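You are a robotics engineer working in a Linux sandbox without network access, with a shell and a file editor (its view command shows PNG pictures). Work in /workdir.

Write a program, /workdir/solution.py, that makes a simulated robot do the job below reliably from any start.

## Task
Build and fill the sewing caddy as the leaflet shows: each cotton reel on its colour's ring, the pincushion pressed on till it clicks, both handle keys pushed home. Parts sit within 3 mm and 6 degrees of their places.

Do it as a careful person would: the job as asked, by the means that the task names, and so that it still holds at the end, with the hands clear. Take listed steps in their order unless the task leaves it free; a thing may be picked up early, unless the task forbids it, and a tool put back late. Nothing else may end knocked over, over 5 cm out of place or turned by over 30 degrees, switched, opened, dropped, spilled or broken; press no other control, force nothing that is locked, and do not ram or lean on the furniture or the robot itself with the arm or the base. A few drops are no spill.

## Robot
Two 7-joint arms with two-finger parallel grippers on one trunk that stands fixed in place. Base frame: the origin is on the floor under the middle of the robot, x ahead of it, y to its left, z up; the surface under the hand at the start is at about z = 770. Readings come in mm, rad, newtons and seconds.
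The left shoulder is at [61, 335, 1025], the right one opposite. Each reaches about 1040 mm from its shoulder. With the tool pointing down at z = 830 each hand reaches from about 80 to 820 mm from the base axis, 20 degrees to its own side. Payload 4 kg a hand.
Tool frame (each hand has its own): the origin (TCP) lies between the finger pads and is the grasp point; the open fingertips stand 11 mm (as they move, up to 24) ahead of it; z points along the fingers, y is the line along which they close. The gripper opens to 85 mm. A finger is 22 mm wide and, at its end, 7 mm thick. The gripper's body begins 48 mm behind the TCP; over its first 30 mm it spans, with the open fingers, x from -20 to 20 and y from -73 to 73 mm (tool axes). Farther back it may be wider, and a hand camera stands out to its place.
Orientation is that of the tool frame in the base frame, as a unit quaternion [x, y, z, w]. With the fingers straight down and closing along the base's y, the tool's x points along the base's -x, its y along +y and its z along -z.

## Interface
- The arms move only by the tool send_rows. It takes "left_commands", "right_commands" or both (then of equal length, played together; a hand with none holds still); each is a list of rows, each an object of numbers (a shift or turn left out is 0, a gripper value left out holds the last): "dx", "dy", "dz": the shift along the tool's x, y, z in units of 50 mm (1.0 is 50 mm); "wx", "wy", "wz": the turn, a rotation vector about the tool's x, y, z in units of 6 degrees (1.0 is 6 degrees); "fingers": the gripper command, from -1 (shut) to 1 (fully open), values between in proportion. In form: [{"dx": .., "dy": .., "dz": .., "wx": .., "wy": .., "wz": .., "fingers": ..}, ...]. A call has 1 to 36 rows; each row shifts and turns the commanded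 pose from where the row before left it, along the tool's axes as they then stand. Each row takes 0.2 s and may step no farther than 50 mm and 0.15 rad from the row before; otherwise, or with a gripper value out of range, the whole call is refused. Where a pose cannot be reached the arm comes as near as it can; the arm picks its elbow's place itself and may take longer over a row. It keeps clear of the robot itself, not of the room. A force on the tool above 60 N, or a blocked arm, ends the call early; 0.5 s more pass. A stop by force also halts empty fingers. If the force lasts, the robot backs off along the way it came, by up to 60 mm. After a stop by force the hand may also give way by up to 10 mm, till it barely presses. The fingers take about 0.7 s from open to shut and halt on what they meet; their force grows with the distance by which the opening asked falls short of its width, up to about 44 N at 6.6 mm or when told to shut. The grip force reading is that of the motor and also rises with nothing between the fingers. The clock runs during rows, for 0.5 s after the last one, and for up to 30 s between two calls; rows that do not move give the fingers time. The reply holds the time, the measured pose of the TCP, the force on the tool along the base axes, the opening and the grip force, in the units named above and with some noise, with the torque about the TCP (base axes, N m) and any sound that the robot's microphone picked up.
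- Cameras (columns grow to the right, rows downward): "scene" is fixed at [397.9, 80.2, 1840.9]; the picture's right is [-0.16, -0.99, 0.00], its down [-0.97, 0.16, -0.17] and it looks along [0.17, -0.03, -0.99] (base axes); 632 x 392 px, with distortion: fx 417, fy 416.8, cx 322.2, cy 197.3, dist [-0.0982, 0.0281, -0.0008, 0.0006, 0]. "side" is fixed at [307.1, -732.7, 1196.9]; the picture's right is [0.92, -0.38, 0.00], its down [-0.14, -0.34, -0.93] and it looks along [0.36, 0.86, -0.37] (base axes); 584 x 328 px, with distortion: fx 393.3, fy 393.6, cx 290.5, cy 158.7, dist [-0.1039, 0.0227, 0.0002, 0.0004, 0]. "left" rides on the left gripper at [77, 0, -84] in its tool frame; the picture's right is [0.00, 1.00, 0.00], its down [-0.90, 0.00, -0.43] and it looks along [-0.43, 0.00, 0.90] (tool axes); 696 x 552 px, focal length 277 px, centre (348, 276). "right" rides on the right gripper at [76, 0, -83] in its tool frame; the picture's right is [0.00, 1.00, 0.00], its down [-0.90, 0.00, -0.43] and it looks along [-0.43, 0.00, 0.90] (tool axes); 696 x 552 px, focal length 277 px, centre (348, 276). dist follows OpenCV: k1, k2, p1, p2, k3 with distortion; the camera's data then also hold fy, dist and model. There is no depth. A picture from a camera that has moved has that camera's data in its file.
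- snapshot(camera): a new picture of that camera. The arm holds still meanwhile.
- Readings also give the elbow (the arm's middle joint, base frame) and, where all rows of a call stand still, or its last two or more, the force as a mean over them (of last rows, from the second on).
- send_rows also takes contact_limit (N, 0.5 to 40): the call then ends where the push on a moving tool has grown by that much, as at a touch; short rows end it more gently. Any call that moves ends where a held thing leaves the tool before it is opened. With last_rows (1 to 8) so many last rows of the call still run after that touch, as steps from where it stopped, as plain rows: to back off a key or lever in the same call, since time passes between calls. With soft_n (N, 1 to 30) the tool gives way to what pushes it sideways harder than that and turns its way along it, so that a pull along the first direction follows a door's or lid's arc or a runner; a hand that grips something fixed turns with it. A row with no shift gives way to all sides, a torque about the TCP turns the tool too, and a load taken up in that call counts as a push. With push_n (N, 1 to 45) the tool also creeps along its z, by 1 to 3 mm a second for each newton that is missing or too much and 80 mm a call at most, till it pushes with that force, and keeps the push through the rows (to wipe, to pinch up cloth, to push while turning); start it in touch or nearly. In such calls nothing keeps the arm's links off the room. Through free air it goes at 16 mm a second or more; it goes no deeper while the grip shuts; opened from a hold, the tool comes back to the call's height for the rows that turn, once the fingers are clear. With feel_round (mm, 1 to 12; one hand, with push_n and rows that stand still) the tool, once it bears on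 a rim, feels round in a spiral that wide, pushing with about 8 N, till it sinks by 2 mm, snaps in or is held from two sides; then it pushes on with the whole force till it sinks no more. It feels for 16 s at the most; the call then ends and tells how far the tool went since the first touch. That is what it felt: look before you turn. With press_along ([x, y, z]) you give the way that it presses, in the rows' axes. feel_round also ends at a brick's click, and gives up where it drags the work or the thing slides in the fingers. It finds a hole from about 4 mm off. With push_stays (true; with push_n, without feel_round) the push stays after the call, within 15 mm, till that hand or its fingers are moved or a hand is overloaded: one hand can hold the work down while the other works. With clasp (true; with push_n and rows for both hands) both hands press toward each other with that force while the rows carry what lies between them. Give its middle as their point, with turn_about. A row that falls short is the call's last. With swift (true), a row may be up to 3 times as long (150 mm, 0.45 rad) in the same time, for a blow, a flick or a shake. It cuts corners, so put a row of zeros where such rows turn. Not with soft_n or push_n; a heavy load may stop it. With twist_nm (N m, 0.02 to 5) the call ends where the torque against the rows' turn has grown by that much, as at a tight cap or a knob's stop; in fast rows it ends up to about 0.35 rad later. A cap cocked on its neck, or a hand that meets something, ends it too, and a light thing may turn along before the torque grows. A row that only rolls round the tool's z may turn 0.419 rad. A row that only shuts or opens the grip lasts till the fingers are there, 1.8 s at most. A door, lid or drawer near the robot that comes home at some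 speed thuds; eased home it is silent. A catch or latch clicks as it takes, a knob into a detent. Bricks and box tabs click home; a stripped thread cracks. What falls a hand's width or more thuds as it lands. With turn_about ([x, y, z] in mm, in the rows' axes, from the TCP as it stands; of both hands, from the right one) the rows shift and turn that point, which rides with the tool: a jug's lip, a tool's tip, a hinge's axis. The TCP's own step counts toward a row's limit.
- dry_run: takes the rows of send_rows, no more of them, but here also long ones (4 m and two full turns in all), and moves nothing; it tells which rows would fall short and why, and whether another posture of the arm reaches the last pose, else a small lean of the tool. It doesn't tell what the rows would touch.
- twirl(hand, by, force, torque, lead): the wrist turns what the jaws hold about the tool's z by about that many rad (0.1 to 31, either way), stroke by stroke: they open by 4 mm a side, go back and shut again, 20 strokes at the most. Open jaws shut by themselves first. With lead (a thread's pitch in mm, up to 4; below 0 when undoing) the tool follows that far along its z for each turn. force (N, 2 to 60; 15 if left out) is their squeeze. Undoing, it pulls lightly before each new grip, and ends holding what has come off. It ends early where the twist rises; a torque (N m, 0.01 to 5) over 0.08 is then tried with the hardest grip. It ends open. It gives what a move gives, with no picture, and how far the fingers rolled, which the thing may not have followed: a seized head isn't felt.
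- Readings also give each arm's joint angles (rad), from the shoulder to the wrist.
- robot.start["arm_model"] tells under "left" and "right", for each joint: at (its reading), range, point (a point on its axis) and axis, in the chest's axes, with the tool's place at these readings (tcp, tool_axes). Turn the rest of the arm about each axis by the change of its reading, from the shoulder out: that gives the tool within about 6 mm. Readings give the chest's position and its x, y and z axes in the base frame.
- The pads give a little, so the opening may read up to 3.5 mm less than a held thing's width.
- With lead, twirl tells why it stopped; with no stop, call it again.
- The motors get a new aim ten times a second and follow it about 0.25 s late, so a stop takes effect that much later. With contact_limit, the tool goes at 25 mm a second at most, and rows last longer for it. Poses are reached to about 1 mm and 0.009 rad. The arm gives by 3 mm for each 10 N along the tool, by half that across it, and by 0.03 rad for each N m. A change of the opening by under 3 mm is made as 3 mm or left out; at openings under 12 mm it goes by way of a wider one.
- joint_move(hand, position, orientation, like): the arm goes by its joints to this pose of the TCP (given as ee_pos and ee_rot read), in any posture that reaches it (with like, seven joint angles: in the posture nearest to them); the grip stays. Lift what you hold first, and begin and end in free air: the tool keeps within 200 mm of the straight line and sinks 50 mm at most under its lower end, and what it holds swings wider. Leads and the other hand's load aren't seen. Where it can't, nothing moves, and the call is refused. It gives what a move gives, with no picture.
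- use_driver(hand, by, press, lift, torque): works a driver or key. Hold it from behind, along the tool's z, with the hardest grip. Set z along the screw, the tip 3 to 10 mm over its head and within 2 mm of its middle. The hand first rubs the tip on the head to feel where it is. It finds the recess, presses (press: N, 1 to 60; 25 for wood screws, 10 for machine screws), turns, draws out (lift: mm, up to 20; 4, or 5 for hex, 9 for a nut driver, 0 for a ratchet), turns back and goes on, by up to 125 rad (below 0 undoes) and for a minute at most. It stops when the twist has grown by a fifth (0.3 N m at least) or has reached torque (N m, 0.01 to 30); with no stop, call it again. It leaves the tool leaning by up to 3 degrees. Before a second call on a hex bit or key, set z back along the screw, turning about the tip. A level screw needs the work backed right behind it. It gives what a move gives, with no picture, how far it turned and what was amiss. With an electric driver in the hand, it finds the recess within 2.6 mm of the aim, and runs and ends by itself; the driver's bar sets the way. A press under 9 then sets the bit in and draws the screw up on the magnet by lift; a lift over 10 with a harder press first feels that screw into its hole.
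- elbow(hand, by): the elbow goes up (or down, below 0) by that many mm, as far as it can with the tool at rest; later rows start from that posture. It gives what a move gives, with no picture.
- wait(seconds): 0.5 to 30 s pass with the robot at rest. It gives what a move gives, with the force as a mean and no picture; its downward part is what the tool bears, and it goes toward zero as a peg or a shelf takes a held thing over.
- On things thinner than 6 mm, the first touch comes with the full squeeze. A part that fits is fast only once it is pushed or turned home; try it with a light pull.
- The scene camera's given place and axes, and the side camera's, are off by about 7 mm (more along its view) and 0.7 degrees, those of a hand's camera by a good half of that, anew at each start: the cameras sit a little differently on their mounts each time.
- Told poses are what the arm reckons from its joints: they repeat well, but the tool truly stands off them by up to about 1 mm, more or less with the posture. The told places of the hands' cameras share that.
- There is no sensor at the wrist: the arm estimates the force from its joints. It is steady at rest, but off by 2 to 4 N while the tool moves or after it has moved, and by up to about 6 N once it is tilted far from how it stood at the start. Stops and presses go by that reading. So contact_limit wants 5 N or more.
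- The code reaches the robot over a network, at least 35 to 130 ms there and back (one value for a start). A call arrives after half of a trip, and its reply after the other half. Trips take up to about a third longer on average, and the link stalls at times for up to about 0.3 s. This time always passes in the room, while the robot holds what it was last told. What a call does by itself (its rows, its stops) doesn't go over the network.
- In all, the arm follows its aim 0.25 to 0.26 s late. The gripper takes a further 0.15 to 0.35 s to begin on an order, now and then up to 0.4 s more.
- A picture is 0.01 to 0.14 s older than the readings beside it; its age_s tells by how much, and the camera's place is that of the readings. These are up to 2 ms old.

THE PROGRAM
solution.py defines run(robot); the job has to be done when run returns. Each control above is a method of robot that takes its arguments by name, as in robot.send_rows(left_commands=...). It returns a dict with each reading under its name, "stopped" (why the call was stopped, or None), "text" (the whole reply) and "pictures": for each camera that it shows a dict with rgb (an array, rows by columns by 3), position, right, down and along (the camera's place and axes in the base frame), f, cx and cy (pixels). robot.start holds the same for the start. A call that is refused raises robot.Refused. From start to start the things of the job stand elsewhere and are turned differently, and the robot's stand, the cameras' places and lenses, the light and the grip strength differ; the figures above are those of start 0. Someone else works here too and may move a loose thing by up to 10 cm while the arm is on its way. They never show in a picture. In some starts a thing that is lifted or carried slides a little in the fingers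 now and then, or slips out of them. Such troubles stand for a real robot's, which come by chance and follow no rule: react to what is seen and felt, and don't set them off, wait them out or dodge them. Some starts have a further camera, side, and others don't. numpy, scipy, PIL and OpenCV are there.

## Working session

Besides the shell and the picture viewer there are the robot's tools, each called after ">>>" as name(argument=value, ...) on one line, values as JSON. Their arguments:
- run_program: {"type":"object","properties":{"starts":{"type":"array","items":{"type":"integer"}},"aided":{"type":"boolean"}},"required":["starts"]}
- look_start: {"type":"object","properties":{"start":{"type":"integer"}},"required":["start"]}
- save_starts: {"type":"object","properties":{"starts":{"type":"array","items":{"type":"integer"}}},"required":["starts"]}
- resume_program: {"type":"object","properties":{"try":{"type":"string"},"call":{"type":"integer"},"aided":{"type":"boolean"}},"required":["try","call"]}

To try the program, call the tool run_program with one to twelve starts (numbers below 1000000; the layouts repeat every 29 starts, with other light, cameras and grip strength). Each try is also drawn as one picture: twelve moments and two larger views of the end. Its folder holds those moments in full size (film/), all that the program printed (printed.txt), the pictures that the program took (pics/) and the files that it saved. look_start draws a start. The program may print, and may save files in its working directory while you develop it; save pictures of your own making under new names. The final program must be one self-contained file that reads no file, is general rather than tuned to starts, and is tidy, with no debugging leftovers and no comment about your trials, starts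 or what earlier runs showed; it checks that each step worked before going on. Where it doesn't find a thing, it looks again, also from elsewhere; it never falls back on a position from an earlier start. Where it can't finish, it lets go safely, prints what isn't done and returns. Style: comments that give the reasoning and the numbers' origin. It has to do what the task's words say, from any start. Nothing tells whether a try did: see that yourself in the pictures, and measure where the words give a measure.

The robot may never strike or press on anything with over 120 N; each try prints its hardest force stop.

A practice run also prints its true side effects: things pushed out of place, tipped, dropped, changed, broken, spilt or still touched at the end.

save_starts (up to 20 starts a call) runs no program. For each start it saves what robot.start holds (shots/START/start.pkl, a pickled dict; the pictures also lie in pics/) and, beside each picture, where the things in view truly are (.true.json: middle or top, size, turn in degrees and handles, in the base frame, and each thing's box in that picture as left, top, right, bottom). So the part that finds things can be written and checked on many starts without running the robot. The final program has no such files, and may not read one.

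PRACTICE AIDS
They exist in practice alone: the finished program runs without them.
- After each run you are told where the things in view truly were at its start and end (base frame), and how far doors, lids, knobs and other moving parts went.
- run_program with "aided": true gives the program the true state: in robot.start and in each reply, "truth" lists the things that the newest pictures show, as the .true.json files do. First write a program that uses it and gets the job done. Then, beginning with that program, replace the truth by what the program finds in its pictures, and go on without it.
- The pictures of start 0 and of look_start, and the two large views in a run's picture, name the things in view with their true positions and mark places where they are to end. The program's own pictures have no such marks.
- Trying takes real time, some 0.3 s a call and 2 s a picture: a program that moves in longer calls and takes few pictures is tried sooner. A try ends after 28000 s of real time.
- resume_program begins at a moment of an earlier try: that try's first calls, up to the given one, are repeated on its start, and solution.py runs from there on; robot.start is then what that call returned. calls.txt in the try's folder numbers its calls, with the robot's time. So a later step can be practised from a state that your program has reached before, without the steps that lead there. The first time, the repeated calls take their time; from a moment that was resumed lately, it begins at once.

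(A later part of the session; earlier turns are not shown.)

>>> run_program(starts=[660596,574045,401262,630287,678121,726014,797520,59077,541807,141586])

```text
start 660596: the program ran to its end; ended at 896 s after 533 calls; force stops 0; side effects: none; picture: runs/028_start660596/film.png
truly, at the start (base frame, mm): sewing caddy base middle [562.0, 130.0, 795.0], turned -58.0 degrees; caddy divider middle [656.0, 507.0, 802.0], turned -105.0 degrees; caddy upright middle [743.0, 483.0, 851.0], turned -105.0 degrees; handle key middle [571.0, 531.0, 803.0], turned -15.0 degrees; caddy divider middle [640.0, 450.0, 802.0], turned -105.0 degrees; caddy upright middle [727.0, 426.0, 851.0], turned -105.0 degrees; handle key middle [556.0, 473.0, 803.0], turned -15.0 degrees; caddy handle bar middle [624.0, 373.0, 812.0], turned -15.0 degrees; spool pin middle [658.0, -87.0, 817.0], turned -90.0 degrees; red cotton reel middle [593.0, -206.0, 820.0], turned -90.0 degrees; spool pin middle [658.0, -129.0, 817.0], turned -90.0 degrees; yellow cotton reel middle [533.0, -98.0, 820.0], turned -90.0 degrees; spool pin middle [658.0, -171.0, 817.0], turned -90.0 degrees; green cotton reel middle [533.0, -242.0, 820.0], turned -90.0 degrees; spool pin middle [658.0, -213.0, 817.0], turned -90.0 degrees; blue cotton reel middle [593.0, -134.0, 820.0], turned -90.0 degrees
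truly, at the end (base frame, mm): sewing caddy base middle [562.0, 130.0, 795.0], turned -58.0 degrees; caddy divider middle [512.0, 141.0, 805.0], turned -59.0 degrees; caddy upright middle [498.0, 234.0, 855.0], turned -58.0 degrees; handle key middle [499.0, 232.0, 919.0], turned 122.0 degrees; caddy divider middle [550.0, 80.0, 805.0], turned -58.0 degrees; caddy upright middle [626.0, 26.0, 855.0], turned -58.0 degrees; handle key middle [625.0, 28.0, 920.0], turned -58.0 degrees; caddy handle bar middle [563.0, 130.0, 906.0], turned -58.0 degrees; spool pin middle [652.0, 72.0, 824.0], turned -78.0 degrees; red cotton reel middle [551.0, 237.0, 832.0], turned -108.0 degrees; spool pin middle [627.0, 113.0, 824.0], turned -68.0 degrees; yellow cotton reel middle [576.0, 194.0, 832.0], turned -68.0 degrees; spool pin middle [602.0, 154.0, 824.0], turned -78.0 degrees; green cotton reel middle [603.0, 155.0, 832.0], turned -87.0 degrees; spool pin middle [577.0, 195.0, 825.0], turned -78.0 degrees; blue cotton reel middle [627.0, 114.0, 832.0], turned -68.0 degrees
The caddy is built and filled.

start 574045: the program ran to its end; ended at 894 s after 553 calls; force stops 0; side effects: none; picture: runs/028_start574045/film.png
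truly, at the start (base frame, mm): sewing caddy base middle [635.0, 23.0, 795.0], turned 81.0 degrees; caddy divider middle [681.0, 389.0, 802.0], turned -92.0 degrees; caddy upright middle [741.0, 454.0, 845.0], turned -68.0 degrees; handle key middle [593.0, 392.0, 803.0], turned -2.0 degrees; caddy divider middle [679.0, 330.0, 802.0], turned -92.0 degrees; caddy upright middle [769.0, 327.0, 851.0], turned -92.0 degrees; handle key middle [591.0, 332.0, 803.0], turned -2.0 degrees; caddy handle bar middle [682.0, 251.0, 812.0], turned -2.0 degrees; spool pin middle [693.0, -191.0, 817.0], turned -88.0 degrees; red cotton reel middle [632.0, -313.0, 820.0], turned -88.0 degrees; spool pin middle [695.0, -233.0, 817.0], turned -88.0 degrees; yellow cotton reel middle [569.0, -207.0, 820.0], turned -88.0 degrees; spool pin middle [696.0, -275.0, 817.0], turned -88.0 degrees; green cotton reel middle [574.0, -351.0, 820.0], turned -88.0 degrees; spool pin middle [697.0, -317.0, 817.0], turned -88.0 degrees; blue cotton reel middle [630.0, -241.0, 820.0], turned -88.0 degrees
truly, at the end (base frame, mm): sewing caddy base middle [635.0, 23.0, 795.0], turned 81.0 degrees; caddy divider middle [665.0, -19.0, 805.0], turned -99.0 degrees; caddy upright middle [616.0, -98.0, 855.0], turned -99.0 degrees; handle key middle [617.0, -96.0, 919.0], turned -99.0 degrees; caddy divider middle [676.0, 52.0, 805.0], turned -98.0 degrees; caddy upright middle [653.0, 143.0, 855.0], turned -99.0 degrees; handle key middle [652.0, 140.0, 919.0], turned 81.0 degrees; caddy handle bar middle [635.0, 22.0, 906.0], turned -99.0 degrees; spool pin middle [602.0, 124.0, 825.0], turned -69.0 degrees; red cotton reel middle [575.0, -66.0, 832.0], turned -59.0 degrees; spool pin middle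 [596.0, 77.0, 825.0], turned -59.0 degrees; yellow cotton reel middle [582.0, -17.0, 832.0], turned -71.0 degrees; spool pin middle [588.0, 30.0, 824.0], turned -34.0 degrees; green cotton reel middle [589.0, 30.0, 832.0], turned -58.0 degrees; spool pin middle [581.0, -17.0, 825.0], turned -58.0 degrees; blue cotton reel middle [596.0, 78.0, 832.0], turned -66.0 degrees
Trouble: the reel isn't where it was
The caddy is built and filled.

start 401262: the program ran to its end; ended at 802 s after 513 calls; force stops 0; side effects: none; picture: runs/028_start401262/film.png
truly, at the start (base frame, mm): sewing caddy base middle [581.0, -31.0, 795.0], turned 166.0 degrees; caddy divider middle [624.0, 377.0, 802.0], turned -90.0 degrees; caddy upright middle [714.0, 377.0, 851.0], turned -90.0 degrees; handle key middle [536.0, 376.0, 803.0], turned 0.0 degrees; caddy divider middle [624.0, 317.0, 802.0], turned -90.0 degrees; caddy upright middle [714.0, 317.0, 851.0], turned -90.0 degrees; handle key middle [536.0, 316.0, 803.0], turned 0.0 degrees; caddy handle bar middle [630.0, 239.0, 812.0], turned 0.0 degrees; spool pin middle [655.0, -231.0, 817.0], turned -72.0 degrees; red cotton reel middle [629.0, -365.0, 820.0], turned -72.0 degrees; spool pin middle [668.0, -271.0, 817.0], turned -72.0 degrees; yellow cotton reel middle [540.0, -281.0, 820.0], turned -72.0 degrees; spool pin middle [680.0, -311.0, 817.0], turned -72.0 degrees; green cotton reel middle [583.0, -418.0, 820.0], turned -72.0 degrees; spool pin middle [693.0, -351.0, 817.0], turned -72.0 degrees; blue cotton reel middle [608.0, -297.0, 820.0], turned -72.0 degrees
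truly, at the end (base frame, mm): sewing caddy base middle [581.0, -31.0, 795.0], turned 166.0 degrees; caddy divider middle [625.0, -5.0, 805.0], turned 166.0 degrees; caddy upright middle [699.0, -61.0, 855.0], turned 166.0 degrees; handle key middle [697.0, -61.0, 919.0], turned -14.0 degrees; caddy divider middle [555.0, 14.0, 805.0], turned 166.0 degrees; caddy upright middle [463.0, -1.0, 855.0], turned 166.0 degrees; handle key middle [464.0, -2.0, 919.0], turned 166.0 degrees; caddy handle bar middle [581.0, -31.0, 906.0], turned -14.0 degrees; spool pin middle [477.0, -53.0, 824.0], turned -44.0 degrees; red cotton reel middle [663.0, -100.0, 832.0], turned -45.0 degrees; spool pin middle [523.0, -64.0, 824.0], turned -54.0 degrees; yellow cotton reel middle [617.0, -88.0, 832.0], turned -54.0 degrees; spool pin middle [570.0, -77.0, 824.0], turned -45.0 degrees; green cotton reel middle [570.0, -77.0, 832.0], turned -34.0 degrees; spool pin middle [616.0, -88.0, 824.0], turned -45.0 degrees; blue cotton reel middle [523.0, -65.0, 832.0], turned -52.0 degrees
Trouble: the pincushion isn't where it was
The caddy is built and filled.

start 630287: the program ran to its end; ended at 815 s after 504 calls; force stops 0; side effects: none; picture: runs/028_start630287/film.png
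truly, at the start (base frame, mm): sewing caddy base middle [546.0, 133.0, 795.0], turned 13.0 degrees; caddy divider middle [630.0, 452.0, 802.0], turned -88.0 degrees; caddy upright middle [688.0, 502.0, 845.0], turned 144.0 degrees; handle key middle [542.0, 449.0, 803.0], turned 2.0 degrees; caddy divider middle [632.0, 392.0, 802.0], turned -88.0 degrees; caddy upright middle [722.0, 396.0, 851.0], turned -88.0 degrees; handle key middle [544.0, 389.0, 803.0], turned 2.0 degrees; caddy handle bar middle [640.0, 315.0, 812.0], turned 2.0 degrees; spool pin middle [702.0, -155.0, 817.0], turned -74.0 degrees; red cotton reel middle [673.0, -288.0, 820.0], turned -74.0 degrees; spool pin middle [714.0, -195.0, 817.0], turned -74.0 degrees; yellow cotton reel middle [585.0, -202.0, 820.0], turned -74.0 degrees; spool pin middle [725.0, -236.0, 817.0], turned -74.0 degrees; green cotton reel middle [626.0, -340.0, 820.0], turned -74.0 degrees; spool pin middle [737.0, -276.0, 817.0], turned -74.0 degrees; blue cotton reel middle [653.0, -219.0, 820.0], turned -74.0 degrees
truly, at the end (base frame, mm): sewing caddy base middle [546.0, 133.0, 795.0], turned 13.0 degrees; caddy divider middle [518.0, 89.0, 805.0], turned -167.0 degrees; caddy upright middle [427.0, 106.0, 855.0], turned 13.0 degrees; handle key middle [429.0, 106.0, 919.0], turned -167.0 degrees; caddy divider middle [589.0, 105.0, 805.0], turned -167.0 degrees; caddy upright middle [664.0, 160.0, 855.0], turned -167.0 degrees; handle key middle [662.0, 159.0, 920.0], turned 13.0 degrees; caddy handle bar middle [546.0, 133.0, 906.0], turned 13.0 degrees; spool pin middle [629.0, 200.0, 824.0], turned -67.0 degrees; red cotton reel middle [443.0, 158.0, 832.0], turned -26.0 degrees; spool pin middle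 [582.0, 190.0, 824.0], turned -47.0 degrees; yellow cotton reel middle [489.0, 169.0, 832.0], turned -39.0 degrees; spool pin middle [535.0, 179.0, 824.0], turned -37.0 degrees; green cotton reel middle [535.0, 179.0, 832.0], turned -28.0 degrees; spool pin middle [489.0, 168.0, 824.0], turned -26.0 degrees; blue cotton reel middle [582.0, 190.0, 832.0], turned -18.0 degrees
The caddy is built and filled.

start 678121: the program ran to its end; ended at 802 s after 524 calls; force stops 0; side effects: none; picture: runs/028_start678121/film.png
truly, at the start (base frame, mm): sewing caddy base middle [693.0, -95.0, 795.0], turned -173.0 degrees; caddy divider middle [679.0, 290.0, 802.0], turned -103.0 degrees; caddy upright middle [709.0, 406.0, 845.0], turned -14.0 degrees; handle key middle [593.0, 310.0, 803.0], turned -13.0 degrees; caddy divider middle [665.0, 232.0, 802.0], turned -103.0 degrees; caddy upright middle [753.0, 212.0, 851.0], turned -103.0 degrees; handle key middle [580.0, 251.0, 803.0], turned -13.0 degrees; caddy handle bar middle [653.0, 155.0, 812.0], turned -13.0 degrees; spool pin middle [669.0, -266.0, 817.0], turned -78.0 degrees; red cotton reel middle [630.0, -397.0, 820.0], turned -78.0 degrees; spool pin middle [677.0, -307.0, 817.0], turned -78.0 degrees; yellow cotton reel middle [549.0, -303.0, 820.0], turned -78.0 degrees; spool pin middle [686.0, -348.0, 817.0], turned -78.0 degrees; green cotton reel middle [579.0, -444.0, 820.0], turned -78.0 degrees; spool pin middle [695.0, -389.0, 817.0], turned -78.0 degrees; blue cotton reel middle [615.0, -326.0, 820.0], turned -78.0 degrees
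truly, at the end (base frame, mm): sewing caddy base middle [693.0, -95.0, 795.0], turned -173.0 degrees; caddy divider middle [725.0, -55.0, 805.0], turned -173.0 degrees; caddy upright middle [815.0, -81.0, 855.0], turned 7.0 degrees; handle key middle [811.0, -81.0, 919.0], turned 7.0 degrees; caddy divider middle [653.0, -63.0, 805.0], turned -173.0 degrees; caddy upright middle [572.0, -109.0, 855.0], turned -174.0 degrees; handle key middle [574.0, -109.0, 919.0], turned -174.0 degrees; caddy handle bar middle [693.0, -95.0, 906.0], turned 7.0 degrees; spool pin middle [603.0, -153.0, 824.0], turned -63.0 degrees; red cotton reel middle [794.0, -130.0, 832.0], turned -92.0 degrees; spool pin middle [651.0, -147.0, 824.0], turned -63.0 degrees; yellow cotton reel middle [746.0, -136.0, 832.0], turned -113.0 degrees; spool pin middle [699.0, -142.0, 824.0], turned -63.0 degrees; green cotton reel middle [699.0, -143.0, 832.0], turned -55.0 degrees; spool pin middle [747.0, -136.0, 824.0], turned -54.0 degrees; blue cotton reel middle [652.0, -147.0, 832.0], turned -62.0 degrees
The caddy is built and filled.

start 726014: the program ran to its end; ended at 799 s after 513 calls; force stops 0; side effects: none; picture: runs/028_start726014/film.png
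truly, at the start (base frame, mm): sewing caddy base middle [558.0, 32.0, 795.0], turned -135.0 degrees; caddy divider middle [648.0, 387.0, 802.0], turned -88.0 degrees; caddy upright middle [622.0, 479.0, 845.0], turned 114.0 degrees; handle key middle [560.0, 384.0, 803.0], turned 2.0 degrees; caddy divider middle [650.0, 328.0, 802.0], turned -88.0 degrees; caddy upright middle [740.0, 331.0, 851.0], turned -88.0 degrees; handle key middle [562.0, 324.0, 803.0], turned 2.0 degrees; caddy handle bar middle [659.0, 250.0, 812.0], turned 2.0 degrees; spool pin middle [658.0, -188.0, 817.0], turned -79.0 degrees; red cotton reel middle [617.0, -318.0, 820.0], turned -79.0 degrees; spool pin middle [666.0, -229.0, 817.0], turned -79.0 degrees; yellow cotton reel middle [537.0, -224.0, 820.0], turned -79.0 degrees; spool pin middle [674.0, -270.0, 817.0], turned -79.0 degrees; green cotton reel middle [565.0, -365.0, 820.0], turned -79.0 degrees; spool pin middle [682.0, -312.0, 817.0], turned -79.0 degrees; blue cotton reel middle [603.0, -248.0, 820.0], turned -79.0 degrees
truly, at the end (base frame, mm): sewing caddy base middle [559.0, 32.0, 795.0], turned -135.0 degrees; caddy divider middle [558.0, 83.0, 805.0], turned -135.0 degrees; caddy upright middle [645.0, 118.0, 855.0], turned 45.0 degrees; handle key middle [643.0, 116.0, 919.0], turned 45.0 degrees; caddy divider middle [507.0, 32.0, 805.0], turned -135.0 degrees; caddy upright middle [473.0, -55.0, 855.0], turned -135.0 degrees; handle key middle [474.0, -54.0, 919.0], turned -135.0 degrees; caddy handle bar middle [559.0, 31.0, 906.0], turned 45.0 degrees; spool pin middle [524.0, -69.0, 825.0], turned -63.0 degrees; red cotton reel middle [660.0, 68.0, 832.0], turned -2.0 degrees; spool pin middle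 [558.0, -35.0, 824.0], turned -55.0 degrees; yellow cotton reel middle [626.0, 33.0, 832.0], turned -55.0 degrees; spool pin middle [592.0, -1.0, 824.0], turned -44.0 degrees; green cotton reel middle [592.0, -2.0, 832.0], turned -36.0 degrees; spool pin middle [626.0, 33.0, 824.0], turned -44.0 degrees; blue cotton reel middle [558.0, -35.0, 832.0], turned -54.0 degrees
The caddy is built and filled.

start 797520: the program ran to its end; ended at 848 s after 533 calls; force stops 0; side effects: none; picture: runs/028_start797520/film.png
truly, at the start (base frame, mm): sewing caddy base middle [570.0, 64.0, 795.0], turned 143.0 degrees; caddy divider middle [629.0, 432.0, 802.0], turned -96.0 degrees; caddy upright middle [718.0, 422.0, 851.0], turned -96.0 degrees; handle key middle [541.0, 442.0, 803.0], turned -6.0 degrees; caddy divider middle [622.0, 372.0, 802.0], turned -96.0 degrees; caddy upright middle [712.0, 363.0, 851.0], turned -96.0 degrees; handle key middle [535.0, 382.0, 803.0], turned -6.0 degrees; caddy handle bar middle [619.0, 294.0, 812.0], turned -6.0 degrees; spool pin middle [724.0, -188.0, 817.0], turned -99.0 degrees; red cotton reel middle [641.0, -295.0, 820.0], turned -99.0 degrees; spool pin middle [718.0, -229.0, 817.0], turned -99.0 degrees; yellow cotton reel middle [599.0, -179.0, 820.0], turned -99.0 degrees; spool pin middle [711.0, -271.0, 817.0], turned -99.0 degrees; green cotton reel middle [576.0, -321.0, 820.0], turned -99.0 degrees; spool pin middle [704.0, -312.0, 817.0], turned -99.0 degrees; blue cotton reel middle [652.0, -224.0, 820.0], turned -99.0 degrees
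truly, at the end (base frame, mm): sewing caddy base middle [570.0, 64.0, 795.0], turned 143.0 degrees; caddy divider middle [621.0, 71.0, 805.0], turned -37.0 degrees; caddy upright middle [668.0, -9.0, 855.0], turned 143.0 degrees; handle key middle [666.0, -7.0, 919.0], turned -37.0 degrees; caddy divider middle [563.0, 115.0, 805.0], turned -36.0 degrees; caddy upright middle [473.0, 137.0, 855.0], turned -37.0 degrees; handle key middle [474.0, 136.0, 919.0], turned 144.0 degrees; caddy handle bar middle [570.0, 64.0, 906.0], turned -37.0 degrees; spool pin middle [465.0, 84.0, 824.0], turned -66.0 degrees; red cotton reel middle [620.0, -31.0, 832.0], turned -79.0 degrees; spool pin middle [504.0, 55.0, 825.0], turned -67.0 degrees; yellow cotton reel middle [581.0, -1.0, 832.0], turned -86.0 degrees; spool pin middle [542.0, 26.0, 824.0], turned -67.0 degrees; green cotton reel middle [543.0, 27.0, 832.0], turned -78.0 degrees; spool pin middle [581.0, -2.0, 824.0], turned -67.0 degrees; blue cotton reel middle [505.0, 55.0, 832.0], turned -85.0 degrees
The caddy is built and filled.

start 59077: the program ran to its end; ended at 827 s after 524 calls; force stops 0; side effects: none; picture: runs/028_start59077/film.png
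truly, at the start (base frame, mm): sewing caddy base middle [650.0, 26.0, 795.0], turned 41.0 degrees; caddy divider middle [679.0, 389.0, 802.0], turned -89.0 degrees; caddy upright middle [716.0, 454.0, 845.0], turned 140.0 degrees; handle key middle [591.0, 387.0, 803.0], turned 1.0 degrees; caddy divider middle [681.0, 329.0, 802.0], turned -89.0 degrees; caddy upright middle [771.0, 331.0, 851.0], turned -89.0 degrees; handle key middle [593.0, 327.0, 803.0], turned 1.0 degrees; caddy handle bar middle [688.0, 251.0, 812.0], turned 1.0 degrees; spool pin middle [711.0, -180.0, 817.0], turned -73.0 degrees; red cotton reel middle [684.0, -314.0, 820.0], turned -73.0 degrees; spool pin middle [723.0, -220.0, 817.0], turned -73.0 degrees; yellow cotton reel middle [595.0, -228.0, 820.0], turned -73.0 degrees; spool pin middle [735.0, -260.0, 817.0], turned -73.0 degrees; green cotton reel middle [637.0, -366.0, 820.0], turned -73.0 degrees; spool pin middle [747.0, -300.0, 817.0], turned -73.0 degrees; blue cotton reel middle [662.0, -245.0, 820.0], turned -73.0 degrees
truly, at the end (base frame, mm): sewing caddy base middle [650.0, 26.0, 795.0], turned 41.0 degrees; caddy divider middle [647.0, -26.0, 805.0], turned -139.0 degrees; caddy upright middle [558.0, -54.0, 855.0], turned 41.0 degrees; handle key middle [560.0, -53.0, 920.0], turned -139.0 degrees; caddy divider middle [701.0, 22.0, 805.0], turned -139.0 degrees; caddy upright middle [743.0, 106.0, 855.0], turned -139.0 degrees; handle key middle [741.0, 103.0, 919.0], turned 41.0 degrees; caddy handle bar middle [650.0, 25.0, 906.0], turned 41.0 degrees; spool pin middle [692.0, 124.0, 824.0], turned -78.0 degrees; red cotton reel middle [548.0, -1.0, 832.0], turned -41.0 degrees; spool pin middle [656.0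, 93.0, 824.0], turned -49.0 degrees; yellow cotton reel middle [584.0, 30.0, 832.0], turned -50.0 degrees; spool pin middle [620.0, 62.0, 825.0], turned -49.0 degrees; green cotton reel middle [620.0, 63.0, 832.0], turned -40.0 degrees; spool pin middle [584.0, 30.0, 824.0], turned -49.0 degrees; blue cotton reel middle [656.0, 93.0, 832.0], turned -29.0 degrees
Trouble: the pincushion missed its seat
The caddy is built and filled.

start 541807: the program ran to its end; ended at 800 s after 516 calls; force stops 0; side effects: none; picture: runs/028_start541807/film.png
truly, at the start (base frame, mm): sewing caddy base middle [562.0, 27.0, 795.0], turned 170.0 degrees; caddy divider middle [635.0, 439.0, 802.0], turned -93.0 degrees; caddy upright middle [695.0, 504.0, 845.0], turned -114.0 degrees; handle key middle [547.0, 443.0, 803.0], turned -3.0 degrees; caddy divider middle [632.0, 379.0, 802.0], turned -93.0 degrees; caddy upright middle [722.0, 375.0, 851.0], turned -93.0 degrees; handle key middle [544.0, 383.0, 803.0], turned -3.0 degrees; caddy handle bar middle [634.0, 301.0, 812.0], turned -3.0 degrees; spool pin middle [653.0, -148.0, 817.0], turned -79.0 degrees; red cotton reel middle [612.0, -278.0, 820.0], turned -79.0 degrees; spool pin middle [661.0, -189.0, 817.0], turned -79.0 degrees; yellow cotton reel middle [533.0, -183.0, 820.0], turned -79.0 degrees; spool pin middle [669.0, -231.0, 817.0], turned -79.0 degrees; green cotton reel middle [560.0, -325.0, 820.0], turned -79.0 degrees; spool pin middle [677.0, -272.0, 817.0], turned -79.0 degrees; blue cotton reel middle [598.0, -207.0, 820.0], turned -79.0 degrees
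truly, at the end (base frame, mm): sewing caddy base middle [562.0, 27.0, 795.0], turned 170.0 degrees; caddy divider middle [604.0, 57.0, 805.0], turned 170.0 degrees; caddy upright middle [682.0, 5.0, 855.0], turned 170.0 degrees; handle key middle [679.0, 6.0, 919.0], turned -10.0 degrees; caddy divider middle [534.0, 70.0, 805.0], turned 170.0 degrees; caddy upright middle [442.0, 49.0, 855.0], turned 170.0 degrees; handle key middle [444.0, 48.0, 919.0], turned 170.0 degrees; caddy handle bar middle [562.0, 28.0, 906.0], turned -10.0 degrees; spool pin middle [459.0, -1.0, 825.0], turned -62.0 degrees; red cotton reel middle [650.0, -36.0, 832.0], turned -49.0 degrees; spool pin middle [507.0, -10.0, 824.0], turned -33.0 degrees; yellow cotton reel middle [601.0, -28.0, 832.0], turned -72.0 degrees; spool pin middle [554.0, -19.0, 824.0], turned -60.0 degrees; green cotton reel middle [554.0, -19.0, 832.0], turned -49.0 degrees; spool pin middle [601.0, -28.0, 824.0], turned -50.0 degrees; blue cotton reel middle [507.0, -11.0, 832.0], turned -51.0 degrees
The caddy is built and filled.

start 141586: the program ran to its end; ended at 776 s after 499 calls; force stops 0; side effects: none; picture: runs/028_start141586/film.png
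truly, at the start (base frame, mm): sewing caddy base middle [550.0, 33.0, 795.0], turned 51.0 degrees; caddy divider middle [611.0, 402.0, 802.0], turned -92.0 degrees; caddy upright middle [701.0, 399.0, 851.0], turned -92.0 degrees; handle key middle [523.0, 405.0, 803.0], turned -2.0 degrees; caddy divider middle [609.0, 342.0, 802.0], turned -92.0 degrees; caddy upright middle [699.0, 339.0, 851.0], turned -92.0 degrees; handle key middle [521.0, 345.0, 803.0], turned -2.0 degrees; caddy handle bar middle [611.0, 264.0, 812.0], turned -2.0 degrees; spool pin middle [774.0, -205.0, 817.0], turned -100.0 degrees; red cotton reel middle [690.0, -313.0, 820.0], turned -100.0 degrees; spool pin middle [767.0, -247.0, 817.0], turned -100.0 degrees; yellow cotton reel middle [648.0, -196.0, 820.0], turned -100.0 degrees; spool pin middle [760.0, -288.0, 817.0], turned -100.0 degrees; green cotton reel middle [625.0, -338.0, 820.0], turned -100.0 degrees; spool pin middle [753.0, -329.0, 817.0], turned -100.0 degrees; blue cotton reel middle [702.0, -242.0, 820.0], turned -100.0 degrees
truly, at the end (base frame, mm): sewing caddy base middle [550.0, 34.0, 795.0], turned 51.0 degrees; caddy divider middle [556.0, -17.0, 805.0], turned -129.0 degrees; caddy upright middle [474.0, -62.0, 855.0], turned -128.0 degrees; handle key middle [476.0, -60.0, 919.0], turned -128.0 degrees; caddy divider middle [601.0, 39.0, 805.0], turned -129.0 degrees; caddy upright middle [626.0, 129.0, 855.0], turned -129.0 degrees; handle key middle [624.0, 126.0, 919.0], turned 52.0 degrees; caddy handle bar middle [550.0, 33.0, 906.0], turned 51.0 degrees; spool pin middle [572.0, 138.0, 825.0], turned -69.0 degrees; red cotton reel middle [454.0, -12.0, 832.0], turned -60.0 degrees; spool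 pin middle [542.0, 100.0, 825.0], turned -69.0 degrees; yellow cotton reel middle [483.0, 26.0, 832.0], turned -69.0 degrees; spool pin middle [513.0, 63.0, 824.0], turned -58.0 degrees; green cotton reel middle [514.0, 64.0, 832.0], turned -69.0 degrees; spool pin middle [484.0, 26.0, 824.0], turned -59.0 degrees; blue cotton reel middle [542.0, 100.0, 832.0], turned -68.0 degrees
The caddy is built and filled.
```

```bash
cd /workdir; cat > tmp/endmont2.py <<'EOF'
import glob, cv2, numpy as np
ims = []
def add(d, k):
    fs = sorted(glob.glob(d + '/pics/*_left.png') + glob.glob(d + '/pics/*_right.png'), key=lambda f: int(f.split('/')[-1].split('_')[0]))
    im = cv2.imread(fs[k])[60:330, 180:520].copy()
    cv2.putText(im, d.split('start')[-1], (5, 18), 0, 0.6, (0, 0, 255), 2); ims.append(im)
for d in sorted(glob.glob('runs/02[78]_start*')):
    add(d, -2); add(d, -1)
for s in (155447, 398891, 679699, 963855):
    add(f'runs/024_start{s}', -2)
while len(ims) % 6: ims.append(ims[0] * 0)
cv2.imwrite('tmp/m.png', np.vstack([np.hstack(ims[i:i + 6]) for i in range(0, len(ims), 6)]))
EOF
python3 tmp/endmont2.py; cmp solution.py runs/028_start141586/solution.py && echo same; sed -n 1,32p solution.py; grep -n -i '#.*\(trial\|start [0-9]\|earlier run\|batch\|seen in\|practice\)' solution.py
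```

```text
same
"""Builds and fills the sewing caddy in the order of its leaflet.

Every part is known by its shape.  Its pose comes from fitting the shape's edges to the hand
cameras' pictures.  One hand carries a part, the other watches it from the side, so that the part
is lined up with its seat as it lies in the fingers at that moment.  Units: mm, degrees, newtons.
"""
import contextlib
import itertools
import math
from dataclasses import dataclass, field, replace

import cv2
import numpy as np
from scipy.optimize import linear_sum_assignment
from scipy.spatial.transform import Rotation

UP = np.array([0.0, 0.0, 1.0])


class Trouble(Exception):
    """A step did not work; the message says what was seen or felt."""


class Stuck(Trouble):
    """Trying again at once is no use."""


class Blocked(Trouble):
    """A hand can't get to where it is to go."""


# ---------------------------------------------------------------- poses (4 x 4 matrices)
```

View /workdir/tmp/m.png

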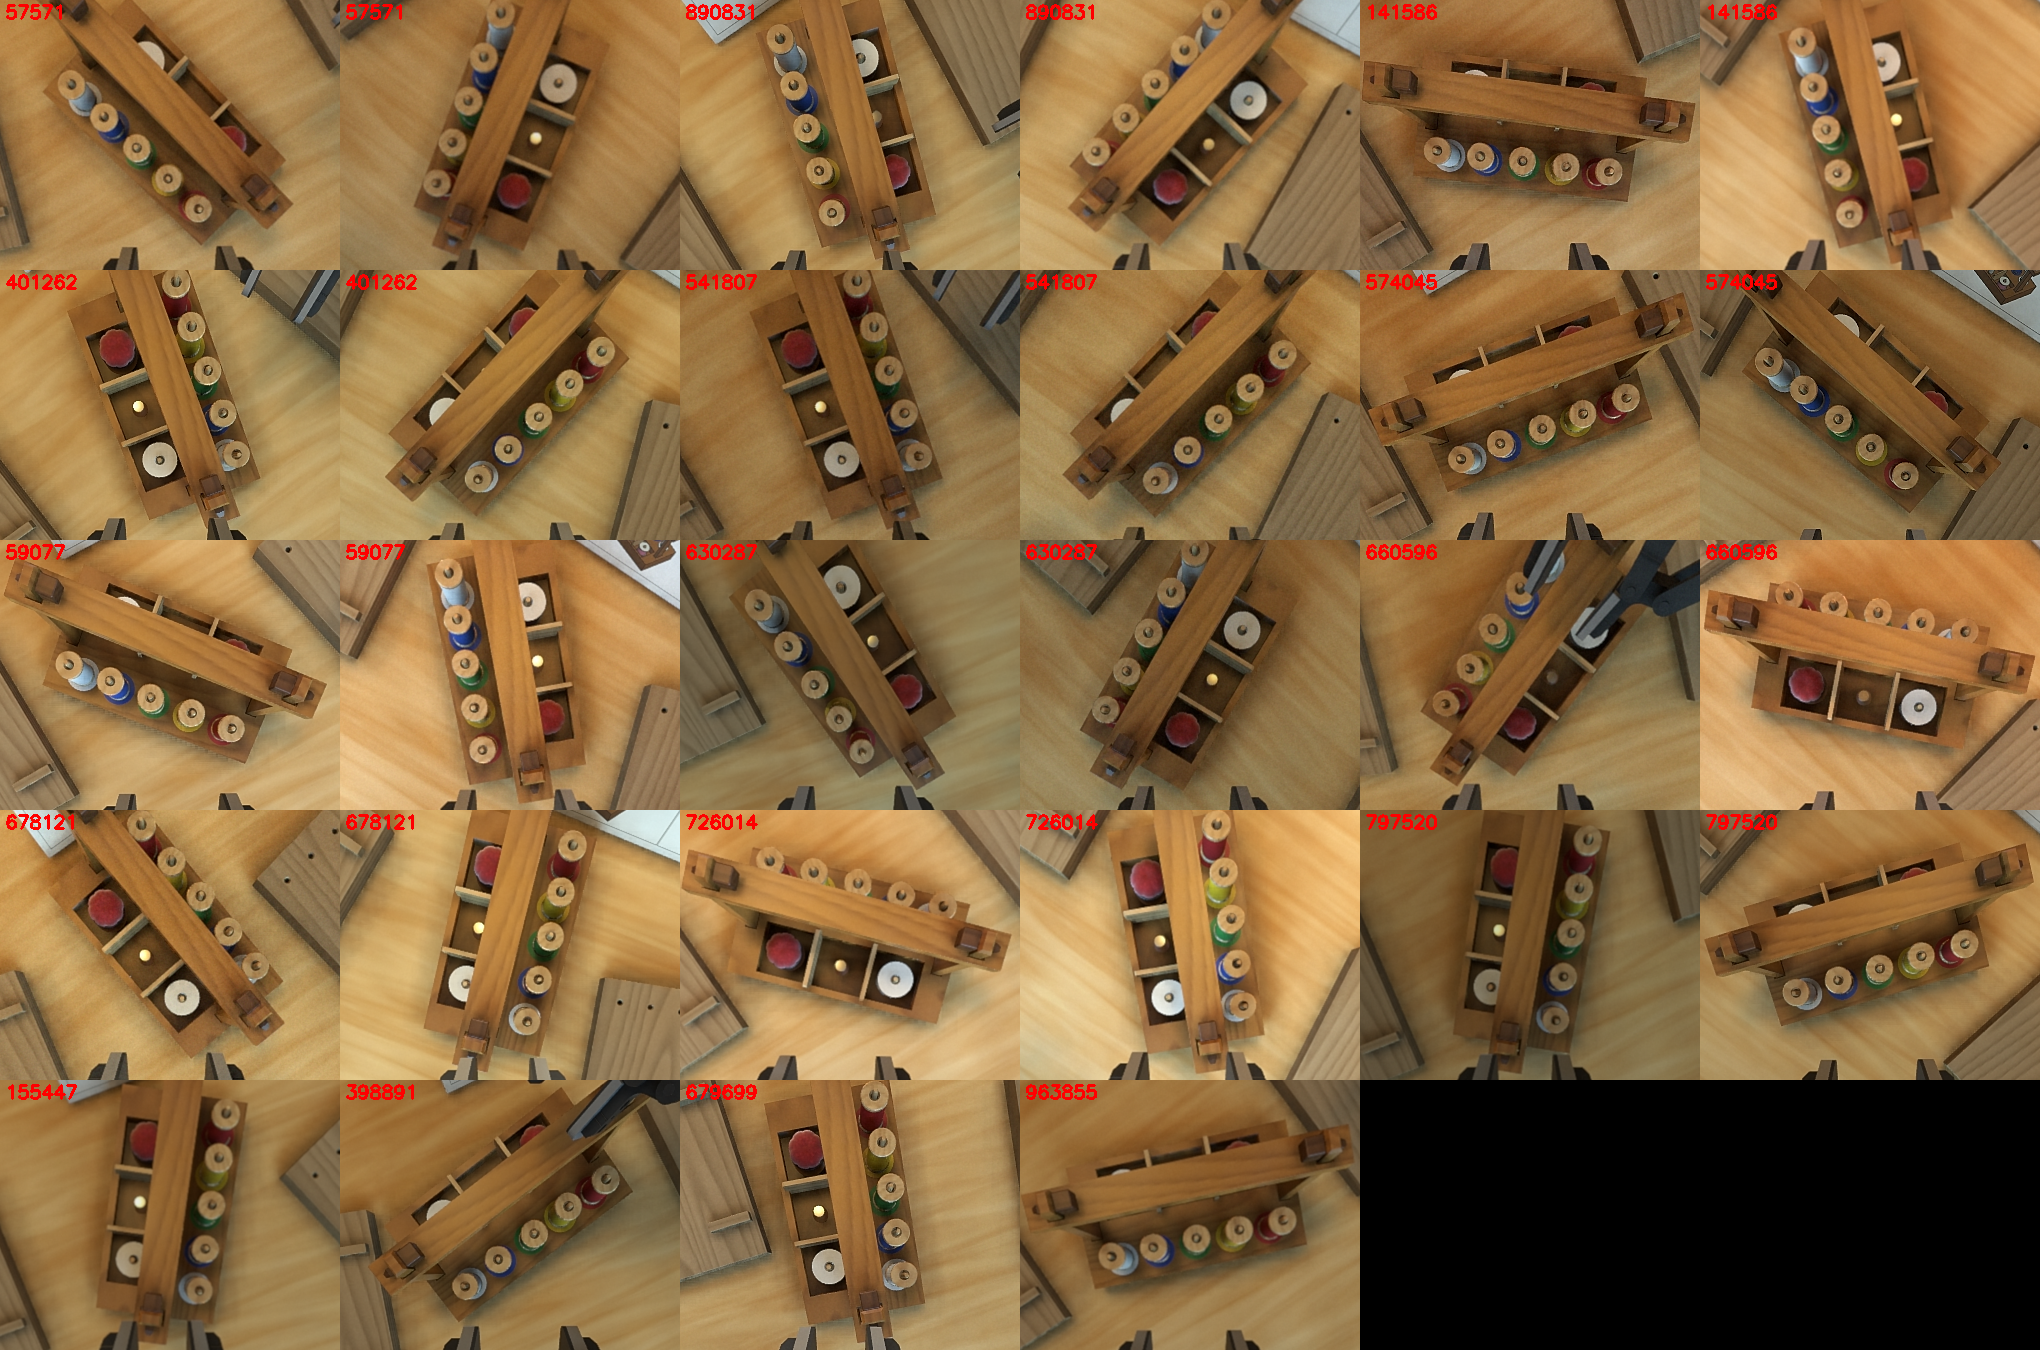

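```bash
cd /workdir; python3 - <<'EOF'
import glob, cv2, numpy as np
rows=[]
for d in ('runs/028_start574045','runs/024_start398891','runs/024_start963855'):
    fs = sorted(glob.glob(d + '/pics/*_left.png') + glob.glob(d + '/pics/*_right.png'), key=lambda f: int(f.split('/')[-1].split('_')[0]))
    ims=[]
    for k in (-30,-29,-24,-23):
        im=cv2.imread(fs[k])[0:360,110:590].copy(); cv2.putText(im,d.split('start')[-1]+' '+fs[k].split('/')[-1],(5,18),0,0.55,(0,0,255),2); ims.append(im)
    rows.append(np.hstack(ims))
cv2.imwrite('tmp/m.png',np.vstack(rows))
EOF
cat runs/02[478]_*/printed.txt | sort | uniq -c; grep -l 'missed\|caught' runs/02[478]_*/printed.txt | wc -l; grep -l 'slipped' runs/02[478]_*/printed.txt | wc -l;  grep -l "isn't where" runs/02[478]_*/printed.txt | wc -l
```

```text
     24 The caddy is built and filled.
      1 Trouble: the handle bar slipped out of the left hand
      1 Trouble: the key missed its hole
      1 Trouble: the key slipped out of the left hand
      1 Trouble: the pin has caught on the way down
      1 Trouble: the pin missed its seat
      3 Trouble: the pincushion isn't where it was
      4 Trouble: the pincushion missed its seat
      1 Trouble: the reel isn't where it was
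      1 Trouble: the ribbon spool slipped out of the right hand
      1 Trouble: the upright missed its seat
6
2
4
```

View /workdir/tmp/m.png

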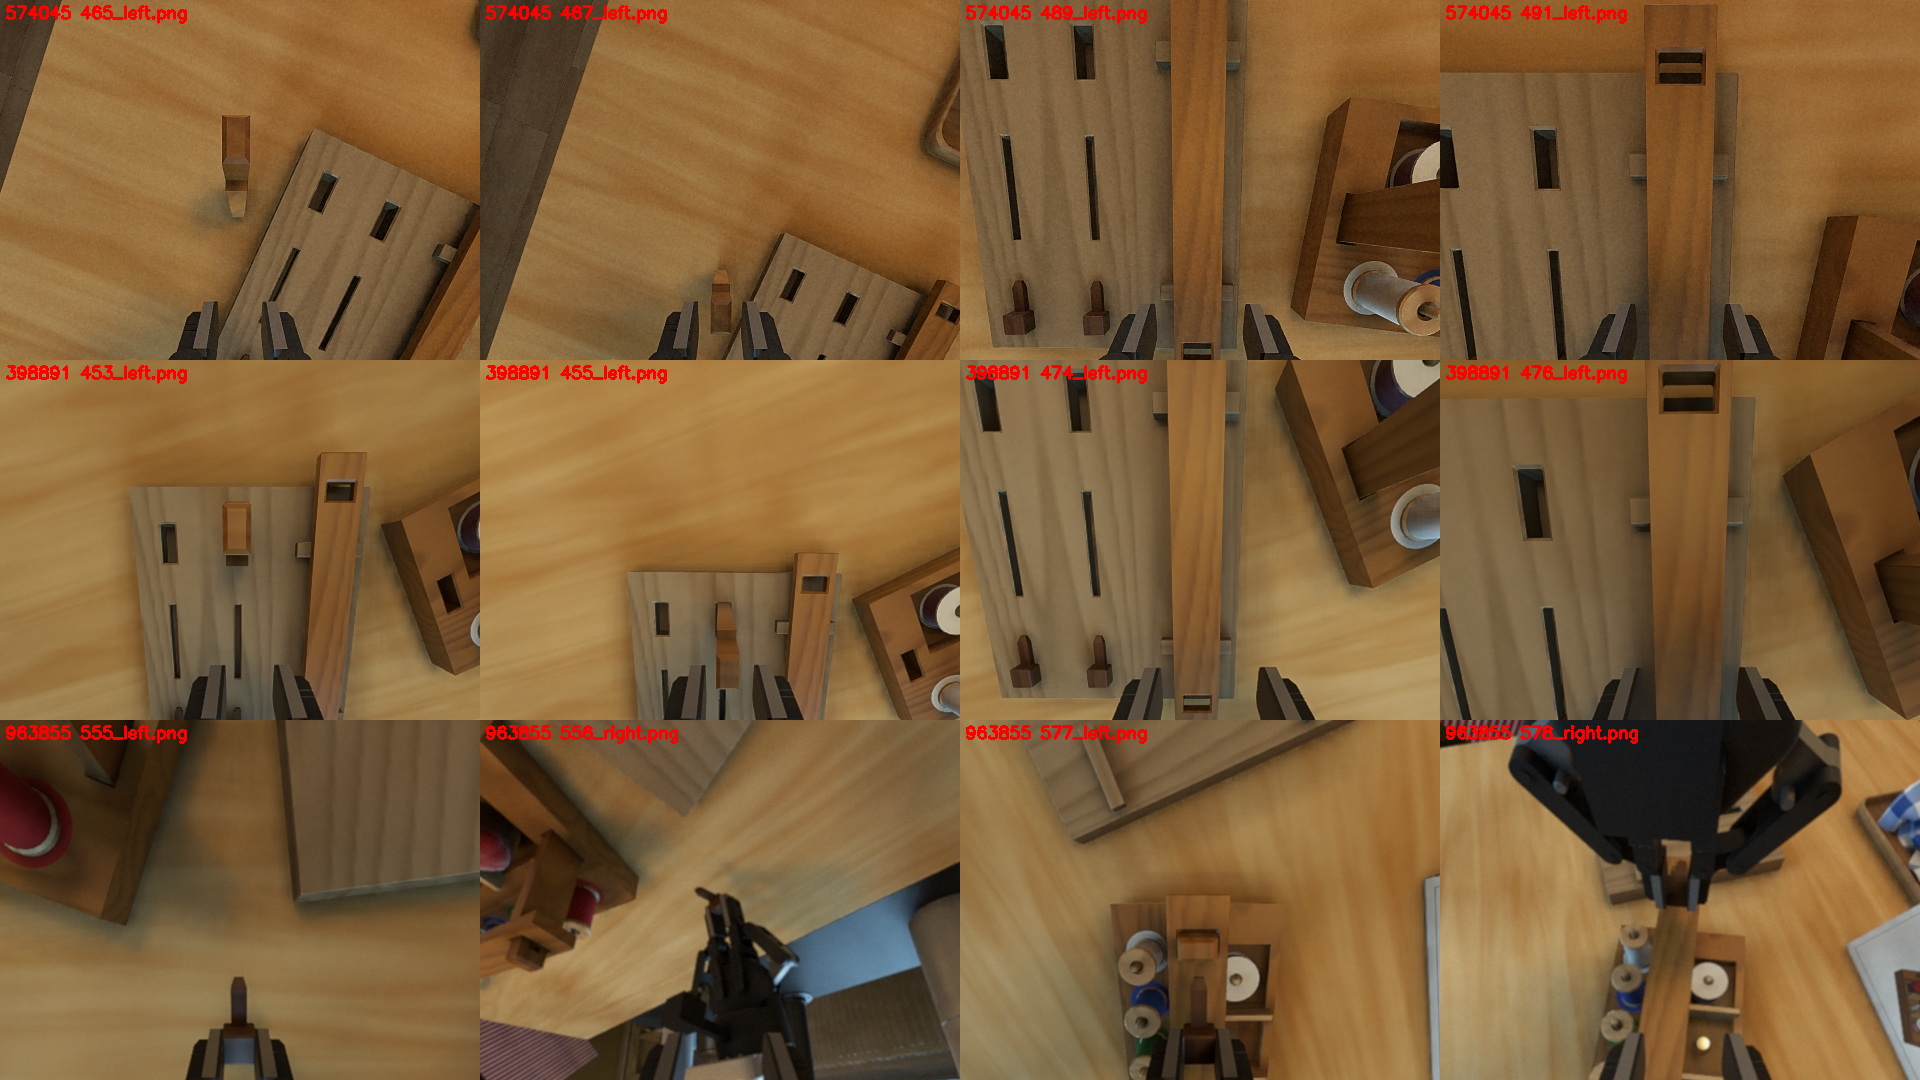

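```bash
cd /workdir; python3 - <<'EOF'
import glob, cv2, numpy as np
rows=[]
for d in ('runs/028_start574045','runs/024_start398891'):
    fs = sorted(glob.glob(d + '/pics/*_left.png') + glob.glob(d + '/pics/*_right.png'), key=lambda f: int(f.split('/')[-1].split('_')[0]))
    fs=[f for f in fs[-22:-2] if 'right' in f][:5]
    ims=[]
    for f in fs:
        im=cv2.imread(f)[60:400,170:530].copy(); cv2.putText(im,d.split('start')[-1]+' '+f.split('/')[-1],(5,18),0,0.55,(0,0,255),2); ims.append(im)
    rows.append(np.hstack(ims))
cv2.imwrite('tmp/m.png',np.vstack(rows))
EOF
```

```text
(no output)
```

View /workdir/tmp/m.png

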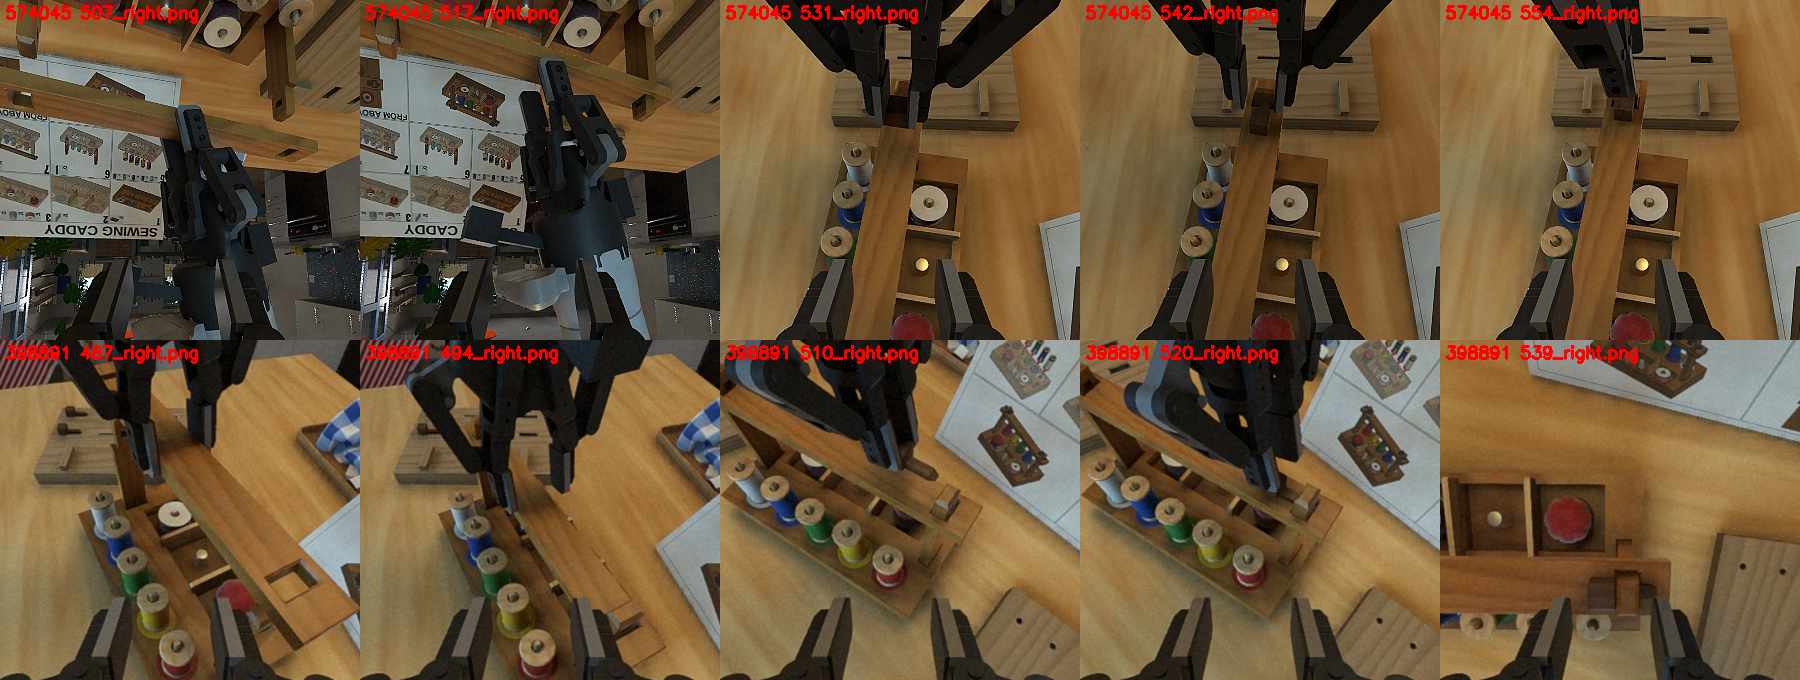

